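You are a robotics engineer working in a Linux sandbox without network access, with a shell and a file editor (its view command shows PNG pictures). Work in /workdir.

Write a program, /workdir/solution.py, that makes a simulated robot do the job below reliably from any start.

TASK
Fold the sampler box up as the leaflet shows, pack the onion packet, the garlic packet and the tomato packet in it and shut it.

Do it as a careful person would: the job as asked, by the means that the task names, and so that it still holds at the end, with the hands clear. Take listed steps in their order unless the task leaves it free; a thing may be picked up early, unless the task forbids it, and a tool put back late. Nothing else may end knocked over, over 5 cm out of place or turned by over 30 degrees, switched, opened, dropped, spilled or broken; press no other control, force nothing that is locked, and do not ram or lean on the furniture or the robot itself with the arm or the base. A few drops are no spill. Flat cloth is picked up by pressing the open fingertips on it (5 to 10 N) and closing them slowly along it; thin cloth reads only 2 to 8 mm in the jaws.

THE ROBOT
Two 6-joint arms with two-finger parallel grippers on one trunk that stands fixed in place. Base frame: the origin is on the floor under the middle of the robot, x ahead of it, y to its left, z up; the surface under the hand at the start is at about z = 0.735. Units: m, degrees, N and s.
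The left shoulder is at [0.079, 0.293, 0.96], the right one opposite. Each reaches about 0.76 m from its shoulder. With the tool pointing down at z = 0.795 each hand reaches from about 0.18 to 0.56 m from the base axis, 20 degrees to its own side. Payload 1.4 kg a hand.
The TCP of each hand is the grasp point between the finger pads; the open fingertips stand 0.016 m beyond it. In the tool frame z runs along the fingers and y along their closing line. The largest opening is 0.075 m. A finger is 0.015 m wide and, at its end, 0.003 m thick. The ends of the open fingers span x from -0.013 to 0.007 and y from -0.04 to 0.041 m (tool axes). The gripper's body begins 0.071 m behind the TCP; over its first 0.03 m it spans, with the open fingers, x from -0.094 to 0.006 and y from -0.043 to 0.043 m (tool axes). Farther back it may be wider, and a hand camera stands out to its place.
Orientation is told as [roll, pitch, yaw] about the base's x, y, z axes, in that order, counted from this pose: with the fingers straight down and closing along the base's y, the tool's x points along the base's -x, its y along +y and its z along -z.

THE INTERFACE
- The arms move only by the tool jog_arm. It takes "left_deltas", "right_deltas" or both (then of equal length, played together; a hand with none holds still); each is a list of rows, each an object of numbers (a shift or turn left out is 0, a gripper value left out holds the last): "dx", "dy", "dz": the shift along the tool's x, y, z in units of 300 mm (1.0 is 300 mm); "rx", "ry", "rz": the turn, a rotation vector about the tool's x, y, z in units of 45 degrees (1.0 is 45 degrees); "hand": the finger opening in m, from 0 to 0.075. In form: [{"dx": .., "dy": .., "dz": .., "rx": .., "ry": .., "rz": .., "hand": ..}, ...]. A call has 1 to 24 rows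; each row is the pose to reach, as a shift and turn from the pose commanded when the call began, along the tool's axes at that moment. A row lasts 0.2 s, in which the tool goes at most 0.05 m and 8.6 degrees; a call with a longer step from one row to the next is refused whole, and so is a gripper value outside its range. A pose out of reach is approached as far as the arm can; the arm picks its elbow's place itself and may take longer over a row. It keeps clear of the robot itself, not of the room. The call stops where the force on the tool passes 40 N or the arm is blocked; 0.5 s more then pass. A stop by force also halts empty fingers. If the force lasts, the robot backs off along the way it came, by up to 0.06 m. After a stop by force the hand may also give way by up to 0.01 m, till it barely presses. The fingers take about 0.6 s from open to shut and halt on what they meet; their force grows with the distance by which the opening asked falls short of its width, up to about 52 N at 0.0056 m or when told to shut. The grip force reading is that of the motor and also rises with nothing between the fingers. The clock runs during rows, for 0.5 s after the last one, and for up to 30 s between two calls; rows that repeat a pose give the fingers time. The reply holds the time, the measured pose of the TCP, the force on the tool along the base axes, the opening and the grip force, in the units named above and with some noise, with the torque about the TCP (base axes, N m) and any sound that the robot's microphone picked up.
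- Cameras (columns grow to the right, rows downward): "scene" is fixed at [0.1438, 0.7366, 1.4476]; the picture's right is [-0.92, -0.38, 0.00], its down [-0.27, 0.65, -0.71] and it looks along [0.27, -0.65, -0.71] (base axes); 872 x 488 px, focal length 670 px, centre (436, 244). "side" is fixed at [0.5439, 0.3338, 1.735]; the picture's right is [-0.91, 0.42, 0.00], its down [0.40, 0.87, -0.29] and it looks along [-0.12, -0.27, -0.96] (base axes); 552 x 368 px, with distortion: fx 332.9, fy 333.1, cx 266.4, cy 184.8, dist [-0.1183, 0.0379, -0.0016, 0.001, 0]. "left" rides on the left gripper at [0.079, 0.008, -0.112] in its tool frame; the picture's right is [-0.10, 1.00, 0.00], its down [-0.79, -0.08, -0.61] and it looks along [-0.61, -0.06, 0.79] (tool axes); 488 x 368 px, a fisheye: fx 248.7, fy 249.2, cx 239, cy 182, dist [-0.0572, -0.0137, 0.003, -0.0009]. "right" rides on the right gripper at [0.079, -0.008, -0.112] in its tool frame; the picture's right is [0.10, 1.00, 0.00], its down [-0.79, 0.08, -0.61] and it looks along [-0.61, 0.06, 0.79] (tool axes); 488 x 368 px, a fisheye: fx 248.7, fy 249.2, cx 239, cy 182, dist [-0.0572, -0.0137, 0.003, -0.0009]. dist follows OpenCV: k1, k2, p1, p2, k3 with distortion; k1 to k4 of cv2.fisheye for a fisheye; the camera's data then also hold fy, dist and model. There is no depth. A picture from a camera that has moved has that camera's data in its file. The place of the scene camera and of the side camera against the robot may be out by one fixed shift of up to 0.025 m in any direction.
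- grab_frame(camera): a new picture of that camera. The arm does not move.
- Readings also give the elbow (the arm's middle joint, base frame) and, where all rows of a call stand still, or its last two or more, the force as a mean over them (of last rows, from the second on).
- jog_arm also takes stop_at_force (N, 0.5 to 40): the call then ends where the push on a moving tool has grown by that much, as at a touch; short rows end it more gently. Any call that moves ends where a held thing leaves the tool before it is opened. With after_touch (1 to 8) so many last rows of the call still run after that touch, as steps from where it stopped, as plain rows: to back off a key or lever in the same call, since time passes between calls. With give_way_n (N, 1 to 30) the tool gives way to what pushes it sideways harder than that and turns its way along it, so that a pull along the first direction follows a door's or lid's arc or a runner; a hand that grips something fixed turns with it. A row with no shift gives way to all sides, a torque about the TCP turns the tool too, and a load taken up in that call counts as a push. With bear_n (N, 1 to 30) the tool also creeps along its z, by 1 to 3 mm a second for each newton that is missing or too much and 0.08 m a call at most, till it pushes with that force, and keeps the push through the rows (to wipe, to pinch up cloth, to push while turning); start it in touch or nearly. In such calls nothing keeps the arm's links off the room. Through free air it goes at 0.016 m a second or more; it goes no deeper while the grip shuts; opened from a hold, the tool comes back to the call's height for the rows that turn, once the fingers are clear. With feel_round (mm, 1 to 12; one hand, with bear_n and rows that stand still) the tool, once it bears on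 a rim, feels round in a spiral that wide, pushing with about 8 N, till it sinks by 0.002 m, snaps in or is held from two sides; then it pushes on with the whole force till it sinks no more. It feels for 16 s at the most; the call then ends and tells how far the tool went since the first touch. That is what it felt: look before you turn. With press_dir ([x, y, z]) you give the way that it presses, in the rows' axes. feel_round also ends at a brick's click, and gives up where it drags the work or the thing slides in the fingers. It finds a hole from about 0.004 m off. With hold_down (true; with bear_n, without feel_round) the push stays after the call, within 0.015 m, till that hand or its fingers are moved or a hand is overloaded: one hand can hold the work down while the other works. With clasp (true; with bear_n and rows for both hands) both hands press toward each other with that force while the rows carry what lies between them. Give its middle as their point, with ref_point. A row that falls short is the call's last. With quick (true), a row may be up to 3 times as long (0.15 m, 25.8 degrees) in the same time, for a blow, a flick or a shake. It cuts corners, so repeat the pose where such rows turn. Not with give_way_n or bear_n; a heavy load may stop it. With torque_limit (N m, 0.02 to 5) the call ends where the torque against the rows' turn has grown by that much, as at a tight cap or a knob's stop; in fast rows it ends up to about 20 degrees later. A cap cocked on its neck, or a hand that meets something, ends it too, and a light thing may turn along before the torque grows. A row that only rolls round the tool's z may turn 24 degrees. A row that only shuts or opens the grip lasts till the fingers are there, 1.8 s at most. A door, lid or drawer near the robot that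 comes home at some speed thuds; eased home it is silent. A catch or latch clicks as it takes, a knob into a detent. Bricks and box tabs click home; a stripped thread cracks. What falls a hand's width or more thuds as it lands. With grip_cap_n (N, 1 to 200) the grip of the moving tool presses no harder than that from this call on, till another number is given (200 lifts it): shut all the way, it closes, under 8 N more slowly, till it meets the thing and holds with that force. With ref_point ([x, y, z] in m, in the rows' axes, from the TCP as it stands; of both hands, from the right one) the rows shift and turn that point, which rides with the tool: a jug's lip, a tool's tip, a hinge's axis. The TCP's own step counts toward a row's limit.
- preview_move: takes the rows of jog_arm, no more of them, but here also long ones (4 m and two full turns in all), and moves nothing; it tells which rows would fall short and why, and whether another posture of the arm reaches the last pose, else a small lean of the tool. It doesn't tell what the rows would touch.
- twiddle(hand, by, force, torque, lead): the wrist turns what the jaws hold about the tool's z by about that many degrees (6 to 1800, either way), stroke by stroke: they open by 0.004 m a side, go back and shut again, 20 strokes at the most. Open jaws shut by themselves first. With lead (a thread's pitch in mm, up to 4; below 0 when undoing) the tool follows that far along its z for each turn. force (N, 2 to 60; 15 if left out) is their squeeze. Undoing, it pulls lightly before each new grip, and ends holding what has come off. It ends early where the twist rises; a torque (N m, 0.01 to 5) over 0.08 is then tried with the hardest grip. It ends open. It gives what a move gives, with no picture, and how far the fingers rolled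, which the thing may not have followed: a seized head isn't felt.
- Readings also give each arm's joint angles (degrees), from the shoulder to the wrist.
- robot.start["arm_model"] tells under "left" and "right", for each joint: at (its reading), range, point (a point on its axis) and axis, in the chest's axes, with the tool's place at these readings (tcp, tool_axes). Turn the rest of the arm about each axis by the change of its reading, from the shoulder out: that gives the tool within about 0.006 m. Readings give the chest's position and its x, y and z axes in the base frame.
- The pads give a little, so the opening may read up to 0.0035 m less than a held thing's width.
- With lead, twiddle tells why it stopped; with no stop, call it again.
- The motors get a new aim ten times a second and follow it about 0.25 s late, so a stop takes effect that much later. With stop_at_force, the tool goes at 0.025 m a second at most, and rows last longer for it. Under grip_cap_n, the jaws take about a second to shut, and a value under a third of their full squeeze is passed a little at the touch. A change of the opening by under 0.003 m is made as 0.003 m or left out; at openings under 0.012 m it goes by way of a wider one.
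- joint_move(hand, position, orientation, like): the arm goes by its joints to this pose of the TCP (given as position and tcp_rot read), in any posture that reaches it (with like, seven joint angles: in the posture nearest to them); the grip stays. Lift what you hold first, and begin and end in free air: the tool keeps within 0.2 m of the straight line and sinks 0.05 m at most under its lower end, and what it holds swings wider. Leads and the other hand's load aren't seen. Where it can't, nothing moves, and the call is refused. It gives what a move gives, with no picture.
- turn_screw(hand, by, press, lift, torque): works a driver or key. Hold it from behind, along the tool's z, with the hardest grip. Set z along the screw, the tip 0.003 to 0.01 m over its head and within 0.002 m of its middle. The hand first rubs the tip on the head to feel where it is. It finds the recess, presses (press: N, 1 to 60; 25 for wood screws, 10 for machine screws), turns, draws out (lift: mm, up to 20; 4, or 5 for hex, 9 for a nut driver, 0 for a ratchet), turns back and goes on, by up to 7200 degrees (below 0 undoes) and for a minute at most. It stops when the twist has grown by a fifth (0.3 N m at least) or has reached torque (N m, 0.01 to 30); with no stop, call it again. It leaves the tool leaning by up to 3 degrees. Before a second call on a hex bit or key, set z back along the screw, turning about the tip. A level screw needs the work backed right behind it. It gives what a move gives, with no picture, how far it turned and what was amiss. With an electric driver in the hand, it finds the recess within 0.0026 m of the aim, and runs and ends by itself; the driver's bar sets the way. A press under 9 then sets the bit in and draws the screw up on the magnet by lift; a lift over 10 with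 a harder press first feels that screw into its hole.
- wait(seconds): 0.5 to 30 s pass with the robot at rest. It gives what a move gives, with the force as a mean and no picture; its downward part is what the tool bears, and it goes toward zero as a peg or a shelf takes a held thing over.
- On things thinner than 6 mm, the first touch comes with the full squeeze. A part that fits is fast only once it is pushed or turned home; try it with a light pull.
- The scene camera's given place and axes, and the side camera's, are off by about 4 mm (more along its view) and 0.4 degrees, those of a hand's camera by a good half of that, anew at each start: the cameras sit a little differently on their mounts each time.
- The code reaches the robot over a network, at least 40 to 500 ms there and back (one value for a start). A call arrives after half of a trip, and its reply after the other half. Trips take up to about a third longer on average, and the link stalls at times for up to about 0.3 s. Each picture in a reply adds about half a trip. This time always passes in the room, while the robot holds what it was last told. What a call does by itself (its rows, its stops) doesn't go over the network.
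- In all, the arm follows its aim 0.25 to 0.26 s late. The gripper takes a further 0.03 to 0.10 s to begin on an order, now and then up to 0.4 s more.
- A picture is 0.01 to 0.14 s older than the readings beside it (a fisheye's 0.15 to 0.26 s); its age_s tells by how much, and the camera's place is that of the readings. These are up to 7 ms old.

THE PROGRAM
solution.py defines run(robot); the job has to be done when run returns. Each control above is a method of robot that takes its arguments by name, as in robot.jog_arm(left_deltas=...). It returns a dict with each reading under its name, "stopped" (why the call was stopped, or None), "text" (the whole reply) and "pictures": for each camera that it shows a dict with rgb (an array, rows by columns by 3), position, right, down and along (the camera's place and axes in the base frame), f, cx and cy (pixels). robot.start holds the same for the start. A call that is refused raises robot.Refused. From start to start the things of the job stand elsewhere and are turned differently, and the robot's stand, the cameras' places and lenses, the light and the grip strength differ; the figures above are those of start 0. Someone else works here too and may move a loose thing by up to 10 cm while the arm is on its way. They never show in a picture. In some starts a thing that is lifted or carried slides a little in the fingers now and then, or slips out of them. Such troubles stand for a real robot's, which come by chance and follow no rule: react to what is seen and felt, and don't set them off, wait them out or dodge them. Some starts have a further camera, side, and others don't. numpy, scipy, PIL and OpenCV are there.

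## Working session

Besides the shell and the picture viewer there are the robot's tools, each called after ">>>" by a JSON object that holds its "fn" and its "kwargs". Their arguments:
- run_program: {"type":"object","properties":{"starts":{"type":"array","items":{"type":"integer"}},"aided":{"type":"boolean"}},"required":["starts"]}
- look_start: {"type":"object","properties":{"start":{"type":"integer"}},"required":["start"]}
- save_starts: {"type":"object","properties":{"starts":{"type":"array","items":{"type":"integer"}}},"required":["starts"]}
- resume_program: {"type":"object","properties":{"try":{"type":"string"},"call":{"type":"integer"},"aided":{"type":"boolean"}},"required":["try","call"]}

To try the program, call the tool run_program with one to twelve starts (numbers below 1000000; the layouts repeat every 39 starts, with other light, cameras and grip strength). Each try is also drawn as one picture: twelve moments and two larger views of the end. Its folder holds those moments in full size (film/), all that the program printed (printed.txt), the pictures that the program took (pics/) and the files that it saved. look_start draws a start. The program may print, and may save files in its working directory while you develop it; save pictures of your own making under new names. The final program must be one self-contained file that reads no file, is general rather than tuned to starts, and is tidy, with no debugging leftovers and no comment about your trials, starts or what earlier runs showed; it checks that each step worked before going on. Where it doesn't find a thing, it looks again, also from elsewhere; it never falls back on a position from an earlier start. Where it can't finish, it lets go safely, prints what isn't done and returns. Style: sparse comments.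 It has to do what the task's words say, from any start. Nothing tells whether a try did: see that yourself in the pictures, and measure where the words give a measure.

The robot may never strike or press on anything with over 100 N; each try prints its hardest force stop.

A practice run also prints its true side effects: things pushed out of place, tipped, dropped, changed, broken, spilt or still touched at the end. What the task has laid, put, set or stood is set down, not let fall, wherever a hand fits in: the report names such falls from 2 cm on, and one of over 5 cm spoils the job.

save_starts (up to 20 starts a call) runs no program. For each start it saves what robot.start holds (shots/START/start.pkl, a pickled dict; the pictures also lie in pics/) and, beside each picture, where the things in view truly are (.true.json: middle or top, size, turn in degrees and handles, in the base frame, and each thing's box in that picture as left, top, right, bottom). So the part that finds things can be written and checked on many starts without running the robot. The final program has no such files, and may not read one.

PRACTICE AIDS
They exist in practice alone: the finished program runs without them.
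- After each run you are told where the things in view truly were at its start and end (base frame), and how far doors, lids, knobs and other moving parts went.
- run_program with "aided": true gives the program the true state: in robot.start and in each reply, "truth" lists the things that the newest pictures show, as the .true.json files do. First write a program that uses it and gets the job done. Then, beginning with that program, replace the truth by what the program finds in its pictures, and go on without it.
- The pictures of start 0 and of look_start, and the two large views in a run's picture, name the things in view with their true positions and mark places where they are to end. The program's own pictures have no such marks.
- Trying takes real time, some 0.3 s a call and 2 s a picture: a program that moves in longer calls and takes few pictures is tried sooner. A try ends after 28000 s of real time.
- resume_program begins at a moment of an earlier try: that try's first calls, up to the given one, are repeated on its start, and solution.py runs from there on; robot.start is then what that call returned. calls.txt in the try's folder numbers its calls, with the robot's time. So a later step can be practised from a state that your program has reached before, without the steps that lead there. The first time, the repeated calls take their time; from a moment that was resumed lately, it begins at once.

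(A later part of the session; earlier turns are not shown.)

```bash
cd /workdir/dev; ls; wc -l *.py old/*.py; cat a_core.py b_box.py
```

```text
a_core.py
b_box.py
c_reach.py
c_table.py
d_moves.py
devlib.py
e_plan.py
f_crew.py
last.sh
lay.py
mk.sh
mont.py
off.py
off2.py
old
s11_a.py
s11_click.py
s11_ears.py
s11_flap.py
s11_inner.py
s11_lift.py
s11_roll.py
s11_sides.py
s11_survey.py
s11_wings.py
s4_sides.py
s4_survey.py
t10.py
t11.py
t5.py
t7.py
t8.py
t9.py
x3.py
x4.py
x5.py
x6.py
x7.py
x8.py
x_roll.py
   404 a_core.py
   292 b_box.py
    99 c_reach.py
    29 c_table.py
   205 d_moves.py
    89 devlib.py
   202 e_plan.py
   222 f_crew.py
    18 lay.py
     7 mont.py
    27 off.py
     7 off2.py
     1 s11_a.py
     1 s11_click.py
     1 s11_ears.py
     1 s11_flap.py
     1 s11_inner.py
     1 s11_lift.py
     1 s11_roll.py
     1 s11_sides.py
     1 s11_survey.py
     1 s11_wings.py
     1 s4_sides.py
     1 s4_survey.py
    10 t10.py
     6 t11.py
     9 t5.py
    13 t7.py
     9 t8.py
    23 t9.py
     6 x3.py
    25 x4.py
     9 x5.py
    23 x6.py
    15 x7.py
    38 x8.py
    22 x_roll.py
    22 old/cal0.py
    46 old/kin0.py
    14 old/kin1.py
    15 old/p1.py
     8 old/t1.py
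    19 old/t2.py
     4 old/t3.py
    11 old/t4.py
    15 old/t6.py
    39 old/templ.py
    14 old/top.py
    21 old/twist.py
    51 old/v0.py
    70 old/x.py
    21 old/x1.py
    38 old/x2.py
    19 old/x4.py
    28 old/x5.py
  2276 total
"""Fold the sampler box, pack the three packets in it and shut it."""
import contextlib
import heapq
import itertools
from functools import lru_cache

import numpy as np
import cv2
from scipy.ndimage import map_coordinates
from scipy.spatial.transform import Rotation as Rot

TABLE = 0.735
HANDS = ('left', 'right')
DOWN = np.diag([-1.0, 1.0, -1.0])
JOINTS = [0, 1, 3, 4, 5, 6]
EX, EY, EZ = np.eye(3)
STIFFNESS = np.array([80.0, 80, 80, 10, 10, 10])
LAG = np.radians([[-0.27, -1.05, -1.1, -0.75, -0.65, -0.6], [0.27, 1.05, 0.7, 0.7, 0.65, 0.65]])
TIP = np.array([0, 0, 0.016])


class Trouble(Exception):
    pass


# ---------------------------------------------------------------- geometry

def unit(v):
    v = np.asarray(v, float)
    return v / (np.linalg.norm(v, axis=-1, keepdims=True) + 1e-12)


def skew(v):
    return np.array([[0, -v[2], v[1]], [v[2], 0, -v[0]], [-v[1], v[0], 0.0]])


def turned(axis, radians):
    k, a = skew(axis), np.asarray(radians)[..., None, None]
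    return np.eye(3) + np.sin(a) * k + (1 - np.cos(a)) * (k @ k)


def expm(w):
    a = np.sqrt(w[0] ** 2 + w[1] ** 2 + w[2] ** 2) + 1e-15
    return turned(w / a, a)


def logm(R):
    v = np.array([R[2, 1] - R[1, 2], R[0, 2] - R[2, 0], R[1, 0] - R[0, 1]]) / 2
    s, c = np.linalg.norm(v), (np.trace(R) - 1) / 2
    if c < -0.99:
        return Rot.from_matrix(R).as_rotvec()
    return v if s < 1e-9 else v * np.arctan2(s, c) / s


def rot(axis, degrees):
    return turned(unit(axis), np.radians(degrees))


def pose(R=np.eye(3), p=(0, 0, 0)):
    T = np.zeros(np.broadcast_shapes(R.shape[:-2], np.shape(p)[:-1]) + (4, 4))
    T[..., :3, :3], T[..., :3, 3], T[..., 3, 3] = R, p, 1
    return T


def planar(place):
    """The transforms for places (x, y, yaw) on the table."""
    x, y, yaw = np.moveaxis(np.asarray(place, float), -1, 0)
    return pose(turned(EZ, np.radians(yaw)), np.stack([x, y, 0 * x], -1))


def inv(T):
    return pose(T[:3, :3].T, -T[:3, :3].T @ T[:3, 3])


def carry(T, P):
    """Points P[n, 3], or one point, as they lie under the transforms T[..., 4, 4]."""
    return P @ np.swapaxes(T[..., :3, :3], -1, -2) + (T[..., None, :3, 3] if np.ndim(P) > 1 else T[..., :3, 3])


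def about(point, axis, degrees):
    R = rot(axis, degrees)
    return pose(R, point - R @ point)


def shifted(T, d):
    return pose(T[..., :3, :3], T[..., :3, 3] + d)


def blend(A, B, s):
    return pose(expm(s * logm(B[:3, :3] @ A[:3, :3].T)) @ A[:3, :3], A[:3, 3] + s * (B[:3, 3] - A[:3, 3]))


def gap(A, B):
    return np.linalg.norm(A[:3, 3] - B[:3, 3]), np.degrees(np.linalg.norm(logm(A[:3, :3].T @ B[:3, :3])))


def wrap(degrees):
    return (degrees + 180) % 360 - 180


def mm(*v):
    return np.array(v, float) / 1000


def axes(along, side):
    """Tool axes with the fingers pointing along `along` and tool x as near to `side` as may be."""
    z = unit(along)
    x = unit(np.asarray(side, float) - z * np.dot(side, z))
    return np.column_stack([x, np.cross(z, x), z])


# ---------------------------------------------------------------- arms

class Way:
    """A point of a path: tool pose, opening, the force to exert at the tool's point `at`, the box as it will be.
    `order` is the opening to ask for where the jaws are to squeeze."""

    def __init__(self, T, jaw=0.0, force=(0, 0, 0), box=None, at=TIP, speed=None, torque=0, order=None):
        self.T, self.jaw, self.force, self.box, self.at, self.speed = T, jaw, np.array(force, float), box, at, speed
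        self.torque, self.order = np.zeros(3) + torque, order
        self.wrench = np.r_[force, np.cross(T[:3, :3] @ at, force) + torque]

    @property
    def grip(self):
        return self.jaw if self.order is None else self.order

    def but(self, **changes):
        return Way(**{**{k: v for k, v in vars(self).items() if k != 'wrench'}, **changes})

    def moved(self, G):
        return self.but(T=G @ self.T, force=G[:3, :3] @ self.force, torque=G[:3, :3] @ self.torque)

    def free(self, shift=(0, 0, 0)):
        return Way(shifted(self.T, shift), self.jaw, box=self.box)

    def back(self, distance):
        return self.free(distance * unit(EZ - self.T[:3, 2]))


class Arm:
    """Kinematics of one arm, its commanded pose and what is known of its errors."""

    def __init__(self, name, start):
        model, chest = start['arm_model'][name], np.array(start['chest position'])
        self.name = name
        self.at = np.radians(model['at'])[JOINTS]
        self.limits = np.radians(model['range'])[JOINTS]
        self.points = np.array(model['point'])[JOINTS] + chest
        self.axes = unit(np.array(model['axis'])[JOINTS])
        self.home = pose(Rot.from_matrix(np.array(model['tool_axes']).T).as_matrix(), np.array(model['tcp']) + chest)
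        self.offset, self.seat = np.zeros(6), np.eye(4)
        self.lag = LAG.copy()
        self.read(start)
        self.let_go()

    def read(self, reply):
        n = self.name
        self.seen = pose(Rot.from_euler('xyz', reply[n + '_tcp_rot'], degrees=True).as_matrix() @ DOWN, reply[n + '_position'])
        coarse = np.radians(reply[n + '_joint angles'])[JOINTS]
        self.q = (coarse + self.ik(self.seen, coarse)[0]) / 2
        self.opening = reply[n + '_opening']
        self.force = np.array(reply.get(n + '_mean force', reply[n + '_force']))

    def fk(self, q, jacobian=False):
        R, t, A, P = np.broadcast_to(np.eye(3), q.shape[:-1] + (3, 3)), 0, [], []
        for axis, point, turn in zip(self.axes, self.points, np.moveaxis(q - self.at, -1, 0)):
            A.append(R @ axis)
            P.append(R @ point + t)
            R = R @ turned(axis, turn)
            t = P[-1] - R @ point
        T = pose(R, t) @ self.home
        if not jacobian:
            return T
        A, D = np.stack(A, -1), T[..., :3, 3:] - np.stack(P, -1)
        return T, np.concatenate([np.cross(A, D, axis=-2), A], -2)

    def ik(self, T, q):
        for _ in range(40):
            now, J = self.fk(q, True)
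            e = np.r_[T[:3, 3] - now[:3, 3], logm(T[:3, :3] @ now[:3, :3].T)]
            if np.abs(e).max() < 2e-5:
                return q, True
            step = np.linalg.solve(J.T @ J + 1e-5 * np.eye(6), J.T @ e)
            q = q + step * min(1, 0.4 / np.abs(step).max())
        return q, False

    def joints_for(self, T, q):
        q, ok = self.ik(T, q + self.offset)
        return q - self.offset, ok

    def reaching(self, T, q):
        """Joint angles within their limits that put the tool at a pose or close by."""
        q, ok = self.joints_for(T, q)
        within = np.clip(q, self.limits[:, 0] + 0.02, self.limits[:, 1] - 0.02)
        if not ok or np.abs(within - q).max() > 0.12:
            raise Trouble('the %s arm cannot reach %s' % (self.name, np.round(T[:3, 3], 3)))
        return within

    @property
    def tool(self):
        return self.fk(self.q + self.offset)

    @property
    def goal(self):
        return self.fk(self.q_goal + self.offset)

    def lead(self, way):
        return np.where(way > 0, self.lag[1], -self.lag[0]) * way

    def learn(self):
        """At rest in free air, each joint's error shows how it lags here in the direction it last went."""
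        self.lag = np.clip(self.lag + (np.outer([-1, 1], self.way) > 0.9) * (self.q_goal - self.q), LAG - 0.02, LAG + 0.02)

    def row(self, T):
        D = inv(self.cmd) @ T
        return dict(zip(('dx', 'dy', 'dz', 'rx', 'ry', 'rz'), np.r_[D[:3, 3] / 0.3, logm(D[:3, :3]) * 4 / np.pi].tolist()))

    def let_go(self):
        """After a call that was cut short the command is about where the arm stands."""
        self.cmd, self.q_cmd, self.q_goal, self.synced = self.seen, self.q, self.q, False
        self.way, self.wrench, self.jaw = np.zeros(6), np.zeros(6), self.opening

    def bearable(self, q, wrench):
        """How far the joints yield to a load, and the share of it at which the arm does not yet count as blocked."""
        J = self.fk(q, True)[1]
        yielding = (J * wrench[..., None]).sum(-2) / STIFFNESS
        share = 1 / np.maximum(1, np.linalg.norm((J[..., :3, :] * yielding[..., None, :]).sum(-1), axis=-1) / 0.095)
        return yielding * share[..., None], share

    def sag(self, q, wrench):
        return self.bearable(q, wrench)[0] if wrench.any() else 0


class Rig:
    """Moves both arms along paths, leading each joint by the lag that its friction causes."""

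    def __init__(self, robot):
        self.robot = robot
        self.arms = {h: Arm(h, robot.start) for h in HANDS}
        self.cameras = [c for c in ('scene', 'side') if c in robot.start['pictures']]
        self.places = {}

    def take(self, reply):
        self.reply = reply
        for arm in self.arms.values():
            arm.read(reply)
        return reply

    def jump(self, hand, T):
        """An absolute move, after which the commanded pose is known again."""
        arm = self.arms[hand]
        q, _ = arm.joints_for(T, arm.q)
        cmd = arm.fk(q)
        angles = Rot.from_matrix(cmd[:3, :3] @ DOWN).as_euler('xyz', degrees=True)
        self.take(self.robot.joint_move(hand=hand, position=cmd[:3, 3].tolist(), orientation=angles.tolist()))
        arm.cmd, arm.q_cmd, arm.q_goal, arm.wrench, arm.synced = cmd, q, q, np.zeros(6), True
        arm.way = np.clip((q - arm.q) / arm.lag[1], -1, 1)

    def send(self, rows, **options):
        """rows: for each hand a list of (joint command, opening)."""
        count = max(len(r) for r in rows.values())
        rows = {h: r + [r[-1]] * (count - len(r)) for h, r in rows.items()}
        last = {h: (self.arms[h].q_cmd, self.arms[h].cmd) for h in rows}
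        steps = {h: [] for h in rows}
        for i in range(count):
            gaps = [gap(last[h][1], self.arms[h].fk(rows[h][i][0])) for h in rows]
            n = int(max(max(d / 0.045, a / 7.8) for d, a in gaps)) + 1
            for h in rows:
                q0, (q1, jaw) = last[h][0], rows[h][i]
                for k in range(1, n + 1):
                    q = q0 + (q1 - q0) * k / n
                    steps[h].append((q, self.arms[h].fk(q), jaw))
                last[h] = steps[h][-1][:2]
        for i in range(0, len(steps[next(iter(rows))]), 24):
            call = {}
            for h in rows:
                arm, call[h + '_deltas'] = self.arms[h], []
                for q, T, jaw in steps[h][i:i + 24]:
                    row = arm.row(T)
                    if abs(jaw - arm.jaw) > 1e-6:
                        row['hand'] = arm.jaw = float(np.clip(jaw, 0, 0.075))
                    call[h + '_deltas'].append(row)
                arm.q_cmd, arm.cmd = q, T
            reply = self.take(self.robot.jog_arm(**call, **options))
            amiss = reply['stopped'] or next((line for line in reply['text'].splitlines() if 'out of reach' in line), None)
            if amiss:
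                for h in rows:
                    self.arms[h].let_go()
                raise Trouble(amiss)

    def move(self, speed=0.12, turn=35, squeeze=None, closing=0.08, **paths):
        """Follow equally long lists of Ways, with one hand or both."""
        last = {h: Way(self.arms[h].goal, self.arms[h].jaw, self.arms[h].wrench[:3]) for h in paths}
        for h in paths:
            last[h].wrench = self.arms[h].wrench
        q, steps = {h: self.arms[h].q_goal for h in paths}, {h: [] for h in paths}
        for ways in zip(*paths.values()):
            ways, seconds = dict(zip(paths, ways)), 0.1
            for h, way in ways.items():
                d, a = gap(last[h].T, way.T)
                d += np.linalg.norm(way.force - last[h].force) / 500
                seconds = max(seconds, d / (way.speed or speed), a / turn, abs(way.grip - last[h].grip) / closing)
            n = int(seconds * 5 + 0.99)
            for h, way in ways.items():
                arm, old = self.arms[h], last[h]
                for s in np.arange(1, n + 1) / n:
                    q[h] = arm.reaching(blend(old.T, way.T, s), q[h])
                    steps[h].append((q[h], old.grip + (way.grip - old.grip) * s, old.wrench + (way.wrench - old.wrench) * s))
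            last = ways
        self.follow(steps, **({'grip_cap_n': squeeze} if squeeze else {}))

    def allowed(self, **paths):
        """Whether the robot would go through these Ways without falling short."""
        call = {}
        for h, ways in paths.items():
            arm, q, call[h + '_deltas'] = self.arms[h], self.arms[h].q_goal, []
            for way in ways[:24]:
                q, _ = arm.joints_for(way.T, q)
                call[h + '_deltas'].append(arm.row(arm.fk(q + arm.sag(q, 1.15 * way.wrench))))
        return 'would fall short' not in self.robot.preview_move(**call)['text']

    def follow(self, steps, **options):
        """steps: for each hand a list of (joint angles, opening, wrench to exert)."""
        rows = {}
        for h in steps:
            arm, rows[h] = self.arms[h], []
            for q, jaw, wrench in steps[h]:
                arm.way = np.clip(arm.way + (q - arm.q_goal) / np.radians(0.12), -1, 1)
                rows[h].append((q + arm.lead(arm.way) + arm.sag(q, wrench), jaw))
                arm.q_goal, arm.wrench = q, wrench
            rows[h].append(rows[h][-1])
        self.send(rows, **options)

    def grip(self, hand, opening, **options):
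        self.send({hand: [(self.arms[hand].q_cmd, opening)] * 2}, **options)

    def rest(self, seconds):
        self.take(self.robot.wait(seconds=seconds))

    def picture(self, camera):
        cam = Camera(self.robot.grab_frame(camera=camera)['pictures'][camera], self.arms.get(camera))
        cam.T = self.places.get(camera, cam.T)
        cam.links = np.vstack([limb(arm, arm.tool, 0)[1][:7] for arm in self.arms.values() if arm is not cam.arm])
< truncated lines 441-495 >
... 1.5)
            if lens['dist'] is not None:
                k1, k2, p1, p2, k3 = lens['dist']
                r2 = u * u + v * v
                g = 1 + r2 * (k1 + r2 * (k2 + r2 * k3))
                u, v = u * g + 2 * p1 * u * v + p2 * (r2 + 2 * u * u), v * g + p1 * (r2 + 2 * v * v) + 2 * p2 * u * v
        return np.stack([lens['f'] * u + lens['cx'], (lens['fy'] or lens['f']) * v + lens['cy']], -1)


# ---------------------------------------------------------------- the box

HALF = 0.0015
SIDES = {'left': -1, 'right': 1}
FRONT = ['inner wall', 'wall top', 'front wall']
STANDING = FRONT + ['left front ear', 'right front ear', 'left side', 'right side']


class Panel:
    """A convex piece of the blank. Box axes: x to its right side, y to its lid, origin in the floor's middle."""

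    def __init__(self, outline, parent=None, hinge=(0, 0), out=(0, 1)):
        V = np.array(outline, float) / 1000
        if np.sum(V[:, 0] * np.roll(V[:, 1], -1) - V[:, 1] * np.roll(V[:, 0], -1)) < 0:
            V = V[::-1]
        self.V = np.c_[V, np.zeros(len(V))]
        self.normals = np.cross(unit(np.roll(self.V, -1, 0) - self.V), EZ)
        self.bounds = (self.normals * self.V).sum(1)
        self.parent, self.hinge, self.out = parent, mm(*hinge, 0), np.array([*out, 0.0])
        self.axis = np.cross(self.out, EZ)
        self.depth = ((self.V - self.hinge) @ self.out).max()
        points, normals = [], []
        for a, b, n in zip(self.V, np.roll(self.V, -1, 0), self.normals):
            count = int(np.linalg.norm(b - a) / 0.005)
            points += [a + (b - a) * (k + 0.5) / count for k in range(count)]
            normals += [n] * count
        self.rim, self.rim_normals = np.array(points), np.array(normals)
        grid = np.mgrid[-0.15:0.15:0.012, -0.18:0.29:0.012, 0:1].reshape(3, -1).T
        self.cloud = np.vstack([self.V, self.rim, grid[self.outside(grid) < -0.004]])

    def outside(self, P):
        return (P @ self.normals.T - self.bounds).max(-1)


def both(half):
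    return half + [(-x, y) for x, y in half[::-1]]


def blank():
    panels = {
        'floor': Panel(both([(96.5, -69), (96.5, 69)])),
        'front wall': Panel(both([(96.5, -116), (96.5, -69)]), 'floor', (0, -69), (0, -1)),
        'wall top': Panel(both([(94, -123), (94, -116)]), 'front wall', (0, -116), (0, -1)),
        'inner wall': Panel(both([(91, -168), (93.5, -123)]), 'wall top', (0, -123), (0, -1)),
        'back wall': Panel(both([(96.5, 69), (96.5, 116)]), 'floor', (0, 69)),
        'lid': Panel(both([(92.3, 116), (92.3, 244)]), 'back wall', (0, 116)),
        'lid flap': Panel(both([(86.5, 244), (76, 282.5)]), 'lid', (0, 244)),
    }
    for side, s in SIDES.items():
        def add(name, outline, parent, hinge, out):
            panels[side + name] = Panel([(s * x, y) for x, y in outline], parent, (s * hinge[0], hinge[1]), (s * out[0], out[1]))
        add(' side', [(96.5, -65.7), (143.5, -65.7), (143.5, 65.7), (96.5, 65.7)], 'floor', (96.5, 0), (1, 0))
        add(' front ear', [(99.5, -65.7), (141.5, -65.7), (141.5, -105), (131, -125), (99.5, -125)], side + ' side', (120, -65.7), (0, -1))
        add(' back ear', [(99.5, 65.7), (141.5, 65.7), (141.5, 99), (131, 119), (99.5, 119)], side + ' side', (120, 65.7), (0, 1))
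        add(' lid wing', [(92.3, 237), (131, 221), (131, 165), (122, 147), (112, 135), (103, 127), (92.3, 122)], 'lid', (92.3, 190), (1, 0))
    return panels


PANELS = blank()
NAMES = list(PANELS)
RIM = np.vstack([p.rim for p in PANELS.values()])
RIM_NORMALS = np.vstack([p.rim_normals for p in PANELS.values()])
RIM_OWNER = np.concatenate([[i] * len(p.rim) for i, p in enumerate(PANELS.values())])
TABS = (np.abs(np.abs(RIM[:, 0]) - 0.0525) < 0.018) & (RIM[:, 1] < -0.1679)
RIM[TABS, 1] -= 0.003


def lineage(name):
    return [] if name is None else [name] + lineage(PANELS[name].parent)


MOVED_BY = {n: np.array([n in lineage(m) for m in NAMES]) for n in NAMES}


class Box:
    """Where the box lies and how far each crease is bent, in degrees."""

    def __init__(self, T, angles=None):
        self.T, self.angles = T, dict(angles or dict.fromkeys(NAMES[1:], 0.0))
        self.frames = {'floor': T}
        for name in NAMES[1:]:
            p = PANELS[name]
            self.frames[name] = self.frames[p.parent] @ about(p.hinge, p.axis, self.angles[name])
        self.stack = np.array([self.frames[n] for n in NAMES])

    @staticmethod
    def lying(x, y, yaw, angles=None):
        return Box(pose(rot(EZ, yaw), (x, y, TABLE + HALF)), angles)

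    @property
    def place(self):
        return np.array([*self.T[:2, 3], np.degrees(np.arctan2(self.T[1, 0], self.T[0, 0]))])

    @property
    def home(self):
        """The same box at the origin, where strokes are laid out."""
        return Box.lying(0, 0, 0, self.angles)

    def slope(self, name):
        return sum(self.angles.get(n, 0) for n in lineage(name))

    def bent(self, changes):
        return Box(self.T, {**self.angles, **changes})

    def crease(self, name):
        """Axes at a crease, fixed to the parent: x along it, y out over the unbent panel, z up from it."""
        p = PANELS[name]
        return self.frames[p.parent] @ pose(np.column_stack([p.axis, p.out, EZ]), p.hinge)

    def cloud(self, names=NAMES):
        return np.vstack([carry(self.frames[n], PANELS[n].cloud) for n in names])

    def cast(self, eye, P):
        """How far beyond each point the ray from the eye meets each panel, inf for a miss."""
        rays = P - eye
        length = np.linalg.norm(rays, axis=1)
        hits = np.full((len(NAMES), len(P)), np.inf)
        for i, name in enumerate(NAMES):
            F = self.frames[name]
            o, d = (eye - F[:3, 3]) @ F[:3, :3], rays @ F[:3, :3]
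            s = -o[2] / np.where(np.abs(d[:, 2]) < 1e-9, 1e-9, d[:, 2])
            met = (s > 0) & (PANELS[name].outside(o + s[:, None] * d) < 0.0005)
            hits[i, met] = ((s - 1) * length)[met]
        return hits


# ---------------------------------------------------------------- seeing the box

class Edges:
    """The edges of the box that a camera should see, and what its picture has across them."""

    def __init__(self, cam, box, only=None):
        pick = np.ones(len(RIM), bool) if only is None else only[RIM_OWNER]
        owner, eye = RIM_OWNER[pick], cam.T[:3, 3]
        F = box.stack[owner]
        P = np.einsum('nij,nj->ni', F[:, :3, :3], RIM[pick]) + F[:, :3, 3]
        out, face = np.einsum('nij,nj->ni', F[:, :3, :3], RIM_NORMALS[pick]), F[:, :3, 2]
        along = np.cross(face, out)
        across = unit(np.cross(along, P - eye))
        across *= np.sign((across * out).sum(1))[:, None]
        P = P + face * (HALF * np.sign((across * face).sum(1)))[:, None]
        far = np.linalg.norm(P - eye, axis=1)
        u = cam.project(P)
        t = cam.project(P + along * 1e-3) - u
        n = unit(t[:, ::-1] * [1, -1])
        n *= np.sign(((cam.project(P + across * 1e-3) - u) * n).sum(1))[:, None]
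        own = np.arange(len(NAMES))[:, None] == owner
        front = np.where(own, np.inf, box.cast(eye, P)).min(0)
        step = np.maximum(far * 3.5 / cam.lens['f'], 0.004)
        behind = np.where(own, np.inf, box.cast(eye, P + across * step[:, None])).min(0)
        stepped = (behind > 0.012) & (P[:, 2] > TABLE + 0.01)
        keep = (front > -0.004) & (np.isinf(behind) | stepped) & cam.inside(u)
        keep &= np.linalg.norm(t, axis=1) > 0.2 * cam.lens['f'] * 1e-3 / far
        self.cam, self.P, self.u, self.n = cam, P[keep], u[keep], n[keep]
        self.owner, self.free = owner[keep], np.isinf(behind)[keep]

    def search(self, reach):
        """For each edge point the offset in pixels of the best edge within reach, its strength, and if it is in view."""
        s = np.arange(-reach - 1.5, reach + 1.6, 0.5)
        at = self.u[:, None] + s[None, :, None] * self.n[:, None]
        warm, light = (map_coordinates(layer, [at[..., 1], at[..., 0]], order=1) for layer in self.cam.layers())
        clear = np.minimum(light[:, :-6], light[:, 6:]) > self.cam.dark
        colour = (warm[:, 1:-5] - warm[:, 5:-1]) / 0.2
        shade = np.abs(light[:, 2:-4] - light[:, 4:-2]) / 0.1 * (np.minimum(warm[:, :-6], warm[:, 6:]) > self.cam.neutral + 0.25)
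        response = np.where(self.free[:, None], colour, shade) * clear
        best = (response * (1 - 0.3 * (s[3:-3] / (reach + 1)) ** 2)).argmax(1)
        rows, k = np.arange(len(best)), np.clip(best, 1, response.shape[1] - 2)
        a, b, c = response[rows, k - 1], response[rows, k], response[rows, k + 1]
        fine = np.clip(0.5 * (a - c) / np.minimum(a - 2 * b + c, -1e-6), -1, 1)
        return s[3:-3][k] + 0.5 * fine, response[rows, best], clear[:, clear.shape[1] // 2]

    def rates(self):
        """Pixels across each edge per metre of motion of its point."""
        return np.stack([((self.cam.project(self.P + e * 1e-4) - self.u) * self.n).sum(1) / 1e-4 for e in np.eye(3)], 1)


def support(cams, box, only=None, reach=1.5):
    """Evidence for a state of the box: edges found where they should be, less those missing in plain view."""
    found = seen = 0
    for cam in cams:
        edges = Edges(cam, box, only)
        if len(edges.u):
            _, strength, clear = edges.search(reach)
            weight = np.where(edges.free, 1, 0.6) * clear
            found, seen = found + (weight * np.clip(strength, 0, 1)).sum(), seen + weight.sum()
    return found, seen


def fit(cams, box, loose=(), reaches=(8, 5, 3, 2), sway=(0.002, 0.007), arms=(), slide=0.02):
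    """Refine the box's place and its loose creases, and the joint offsets and camera seats of `arms`.
    Each hand camera may also be out by about `sway` (m, rad). Gives the box and the edge points that agree."""
    n = 3 + len(loose)
    spread = [slide, slide, slide * 6] + [0.2] * len(loose)
    for cam in cams:
        spread += np.repeat((0.015, 0.007) if cam.arm is None and arms else sway, 3).tolist()
    spread += ([0.03] * 6 + [0.002] * 3 + [0.004] * 3) * len(arms)
    prior, total, agree = 1 / np.array(spread) ** 2, np.zeros(len(spread)), np.zeros(len(NAMES))
    twists, first = np.zeros((len(cams), 6, len(prior))), n + 6 * len(cams)
    for i, cam in enumerate(cams):
        twists[i, :, n + 6 * i:n + 6 * i + 6] = np.eye(6)
        if cam.arm in arms:
            (T, J), k = cam.arm.fk(cam.q + cam.arm.offset, True), first + 12 * arms.index(cam.arm)
            R = T[:3, :3]
            twists[i, :, k:k + 12] = np.c_[J, np.block([[R, R @ skew(cam.mount[:3, 3])], [0 * R, R]])]
    for reach in reaches:
        rows, offsets, weights, owners = [], [], [], []
        for cam, twist in zip(cams, twists):
            edges = Edges(cam, box)
            if not len(edges.u):
                continue
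            offset, strength, _ = edges.search(reach)
            g = edges.rates()
            A = -np.c_[g, np.cross(edges.P - cam.pivot(), g)] @ twist
            A[:, :2], A[:, 2] = g[:, :2], (g * np.cross(EZ, edges.P - box.T[:3, 3])).sum(1)
            for k, name in enumerate(loose):
                C = box.crease(name)
                A[:, 3 + k] = (g * np.cross(C[:3, 0], edges.P - C[:3, 3])).sum(1) * MOVED_BY[name][edges.owner]
            rows.append(A)
            offsets.append(offset)
            weights.append((strength > 0.5) * np.where(edges.free, 1, 0.25))
            owners.append(edges.owner)
        if not rows:
            break
        A, y, w0, owner = np.vstack(rows), np.concatenate(offsets), np.concatenate(weights), np.concatenate(owners)
        w = w0
        for scale in np.geomspace(reach, max(0.7, reach / 5), 6):
            x = np.linalg.solve(A.T @ (A * w[:, None]) + np.diag(prior), A.T @ (w * y) - prior * total)
            w = w0 / (1 + ((y - A @ x) / scale) ** 2) ** 2
        total += x
        agree = np.bincount(owner[w > 0.3 * w0 + 1e-9], minlength=len(NAMES))
        angles = {**box.angles, **{name: box.angles[name] + np.degrees(x[3 + k]) for k, name in enumerate(loose)}}
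        box = Box.lying(*(box.place + [x[0], x[1], np.degrees(x[2])]), angles)
        for cam, twist in zip(cams, twists):
            d, p = twist @ x, cam.pivot()
            cam.T = pose(expm(d[3:]), p + d[:3] - expm(d[3:]) @ p) @ cam.T
    for i, arm in enumerate(arms):
        d = total[first + 12 * i:first + 12 * i + 12]
        p = next(cam.mount[:3, 3] for cam in cams if cam.arm is arm)
        arm.offset, arm.seat = arm.offset + d[:6], pose(expm(d[9:]), p + d[6:9] - expm(d[9:]) @ p) @ arm.seat
    return box, agree


def sweep(cams, box, name, low, high, step=2.5):
    """The angle of one crease that the pictures bear out best, and the evidence for it."""
    scores = []
    for angle in np.arange(low, high + 0.1, step):
        found, seen = support(cams, box.bent({name: angle}), MOVED_BY[name], 2)
        scores.append((found - 0.45 * seen, angle))
    score, angle = max(scores)
    return float(angle), score


class Plan:
    """The table top as seen from above, 4 mm to the cell."""
    CELL, X0, Y0 = 0.004, -0.05, -0.75
    X, Y = np.meshgrid(X0 + CELL * np.arange(260), Y0 + CELL * np.arange(400), indexing='ij')

    @classmethod
    def view(cls, cam, height=HALF):
        u = cam.project(np.stack([cls.X, cls.Y, np.full_like(cls.X, TABLE + height)], -1)).astype(np.float32)
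        warm, light = (cv2.remap(layer, u[..., 0], u[..., 1], cv2.INTER_LINEAR) for layer in cam.layers())
        return warm - cam.neutral, cam.inside(u) & (light > cam.dark)

    @classmethod
    def cells(cls, P):
        return (np.asarray(P)[..., :2] - [cls.X0, cls.Y0]) / cls.CELL


def locate(cams, box, yaws, radius):
    """Coarse search for the card's outline within a radius of where the box is thought to be."""
    maps = []
    for cam in cams:
        warm, valid = Plan.view(cam)
        maps.append(np.pad(np.clip((warm - 0.33) / 0.12, -1, 1) * valid, 90).astype(np.float32))
    near = np.hypot(Plan.X - box.T[0, 3], Plan.Y - box.T[1, 3]) < radius
    best = (-np.inf, box)
    for yaw in yaws:
        tried, score = Box.lying(*box.place[:2], yaw, box.angles), 0
        for cam, brown in zip(cams, maps):
            eye, shape = cam.T[:3, 3], np.zeros((181, 181), np.uint8)
            for name in NAMES:
                V = carry(tried.frames[name], PANELS[name].V)
                V = eye + (V - eye) * ((eye[2] - TABLE) / np.maximum(eye[2] - V[:, 2], 0.03))[:, None]
                cv2.fillConvexPoly(shape, np.int32(((V - tried.T[:3, 3])[:, 1::-1] / Plan.CELL + 90) * 16), 1, shift=4)
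            ring = cv2.dilate(shape, np.ones((11, 11), np.uint8)) - shape
            score = score + cv2.matchTemplate(brown, shape.astype(np.float32) - 1.5 * ring.astype(np.float32), cv2.TM_CCORR) / shape.sum()
        i = np.unravel_index(np.where(near, score, -9).argmax(), near.shape)
        if score[i] > best[0]:
            best = (score[i], Box.lying(Plan.X[i], Plan.Y[i], yaw, box.angles))
    return best[1], best[0]
```

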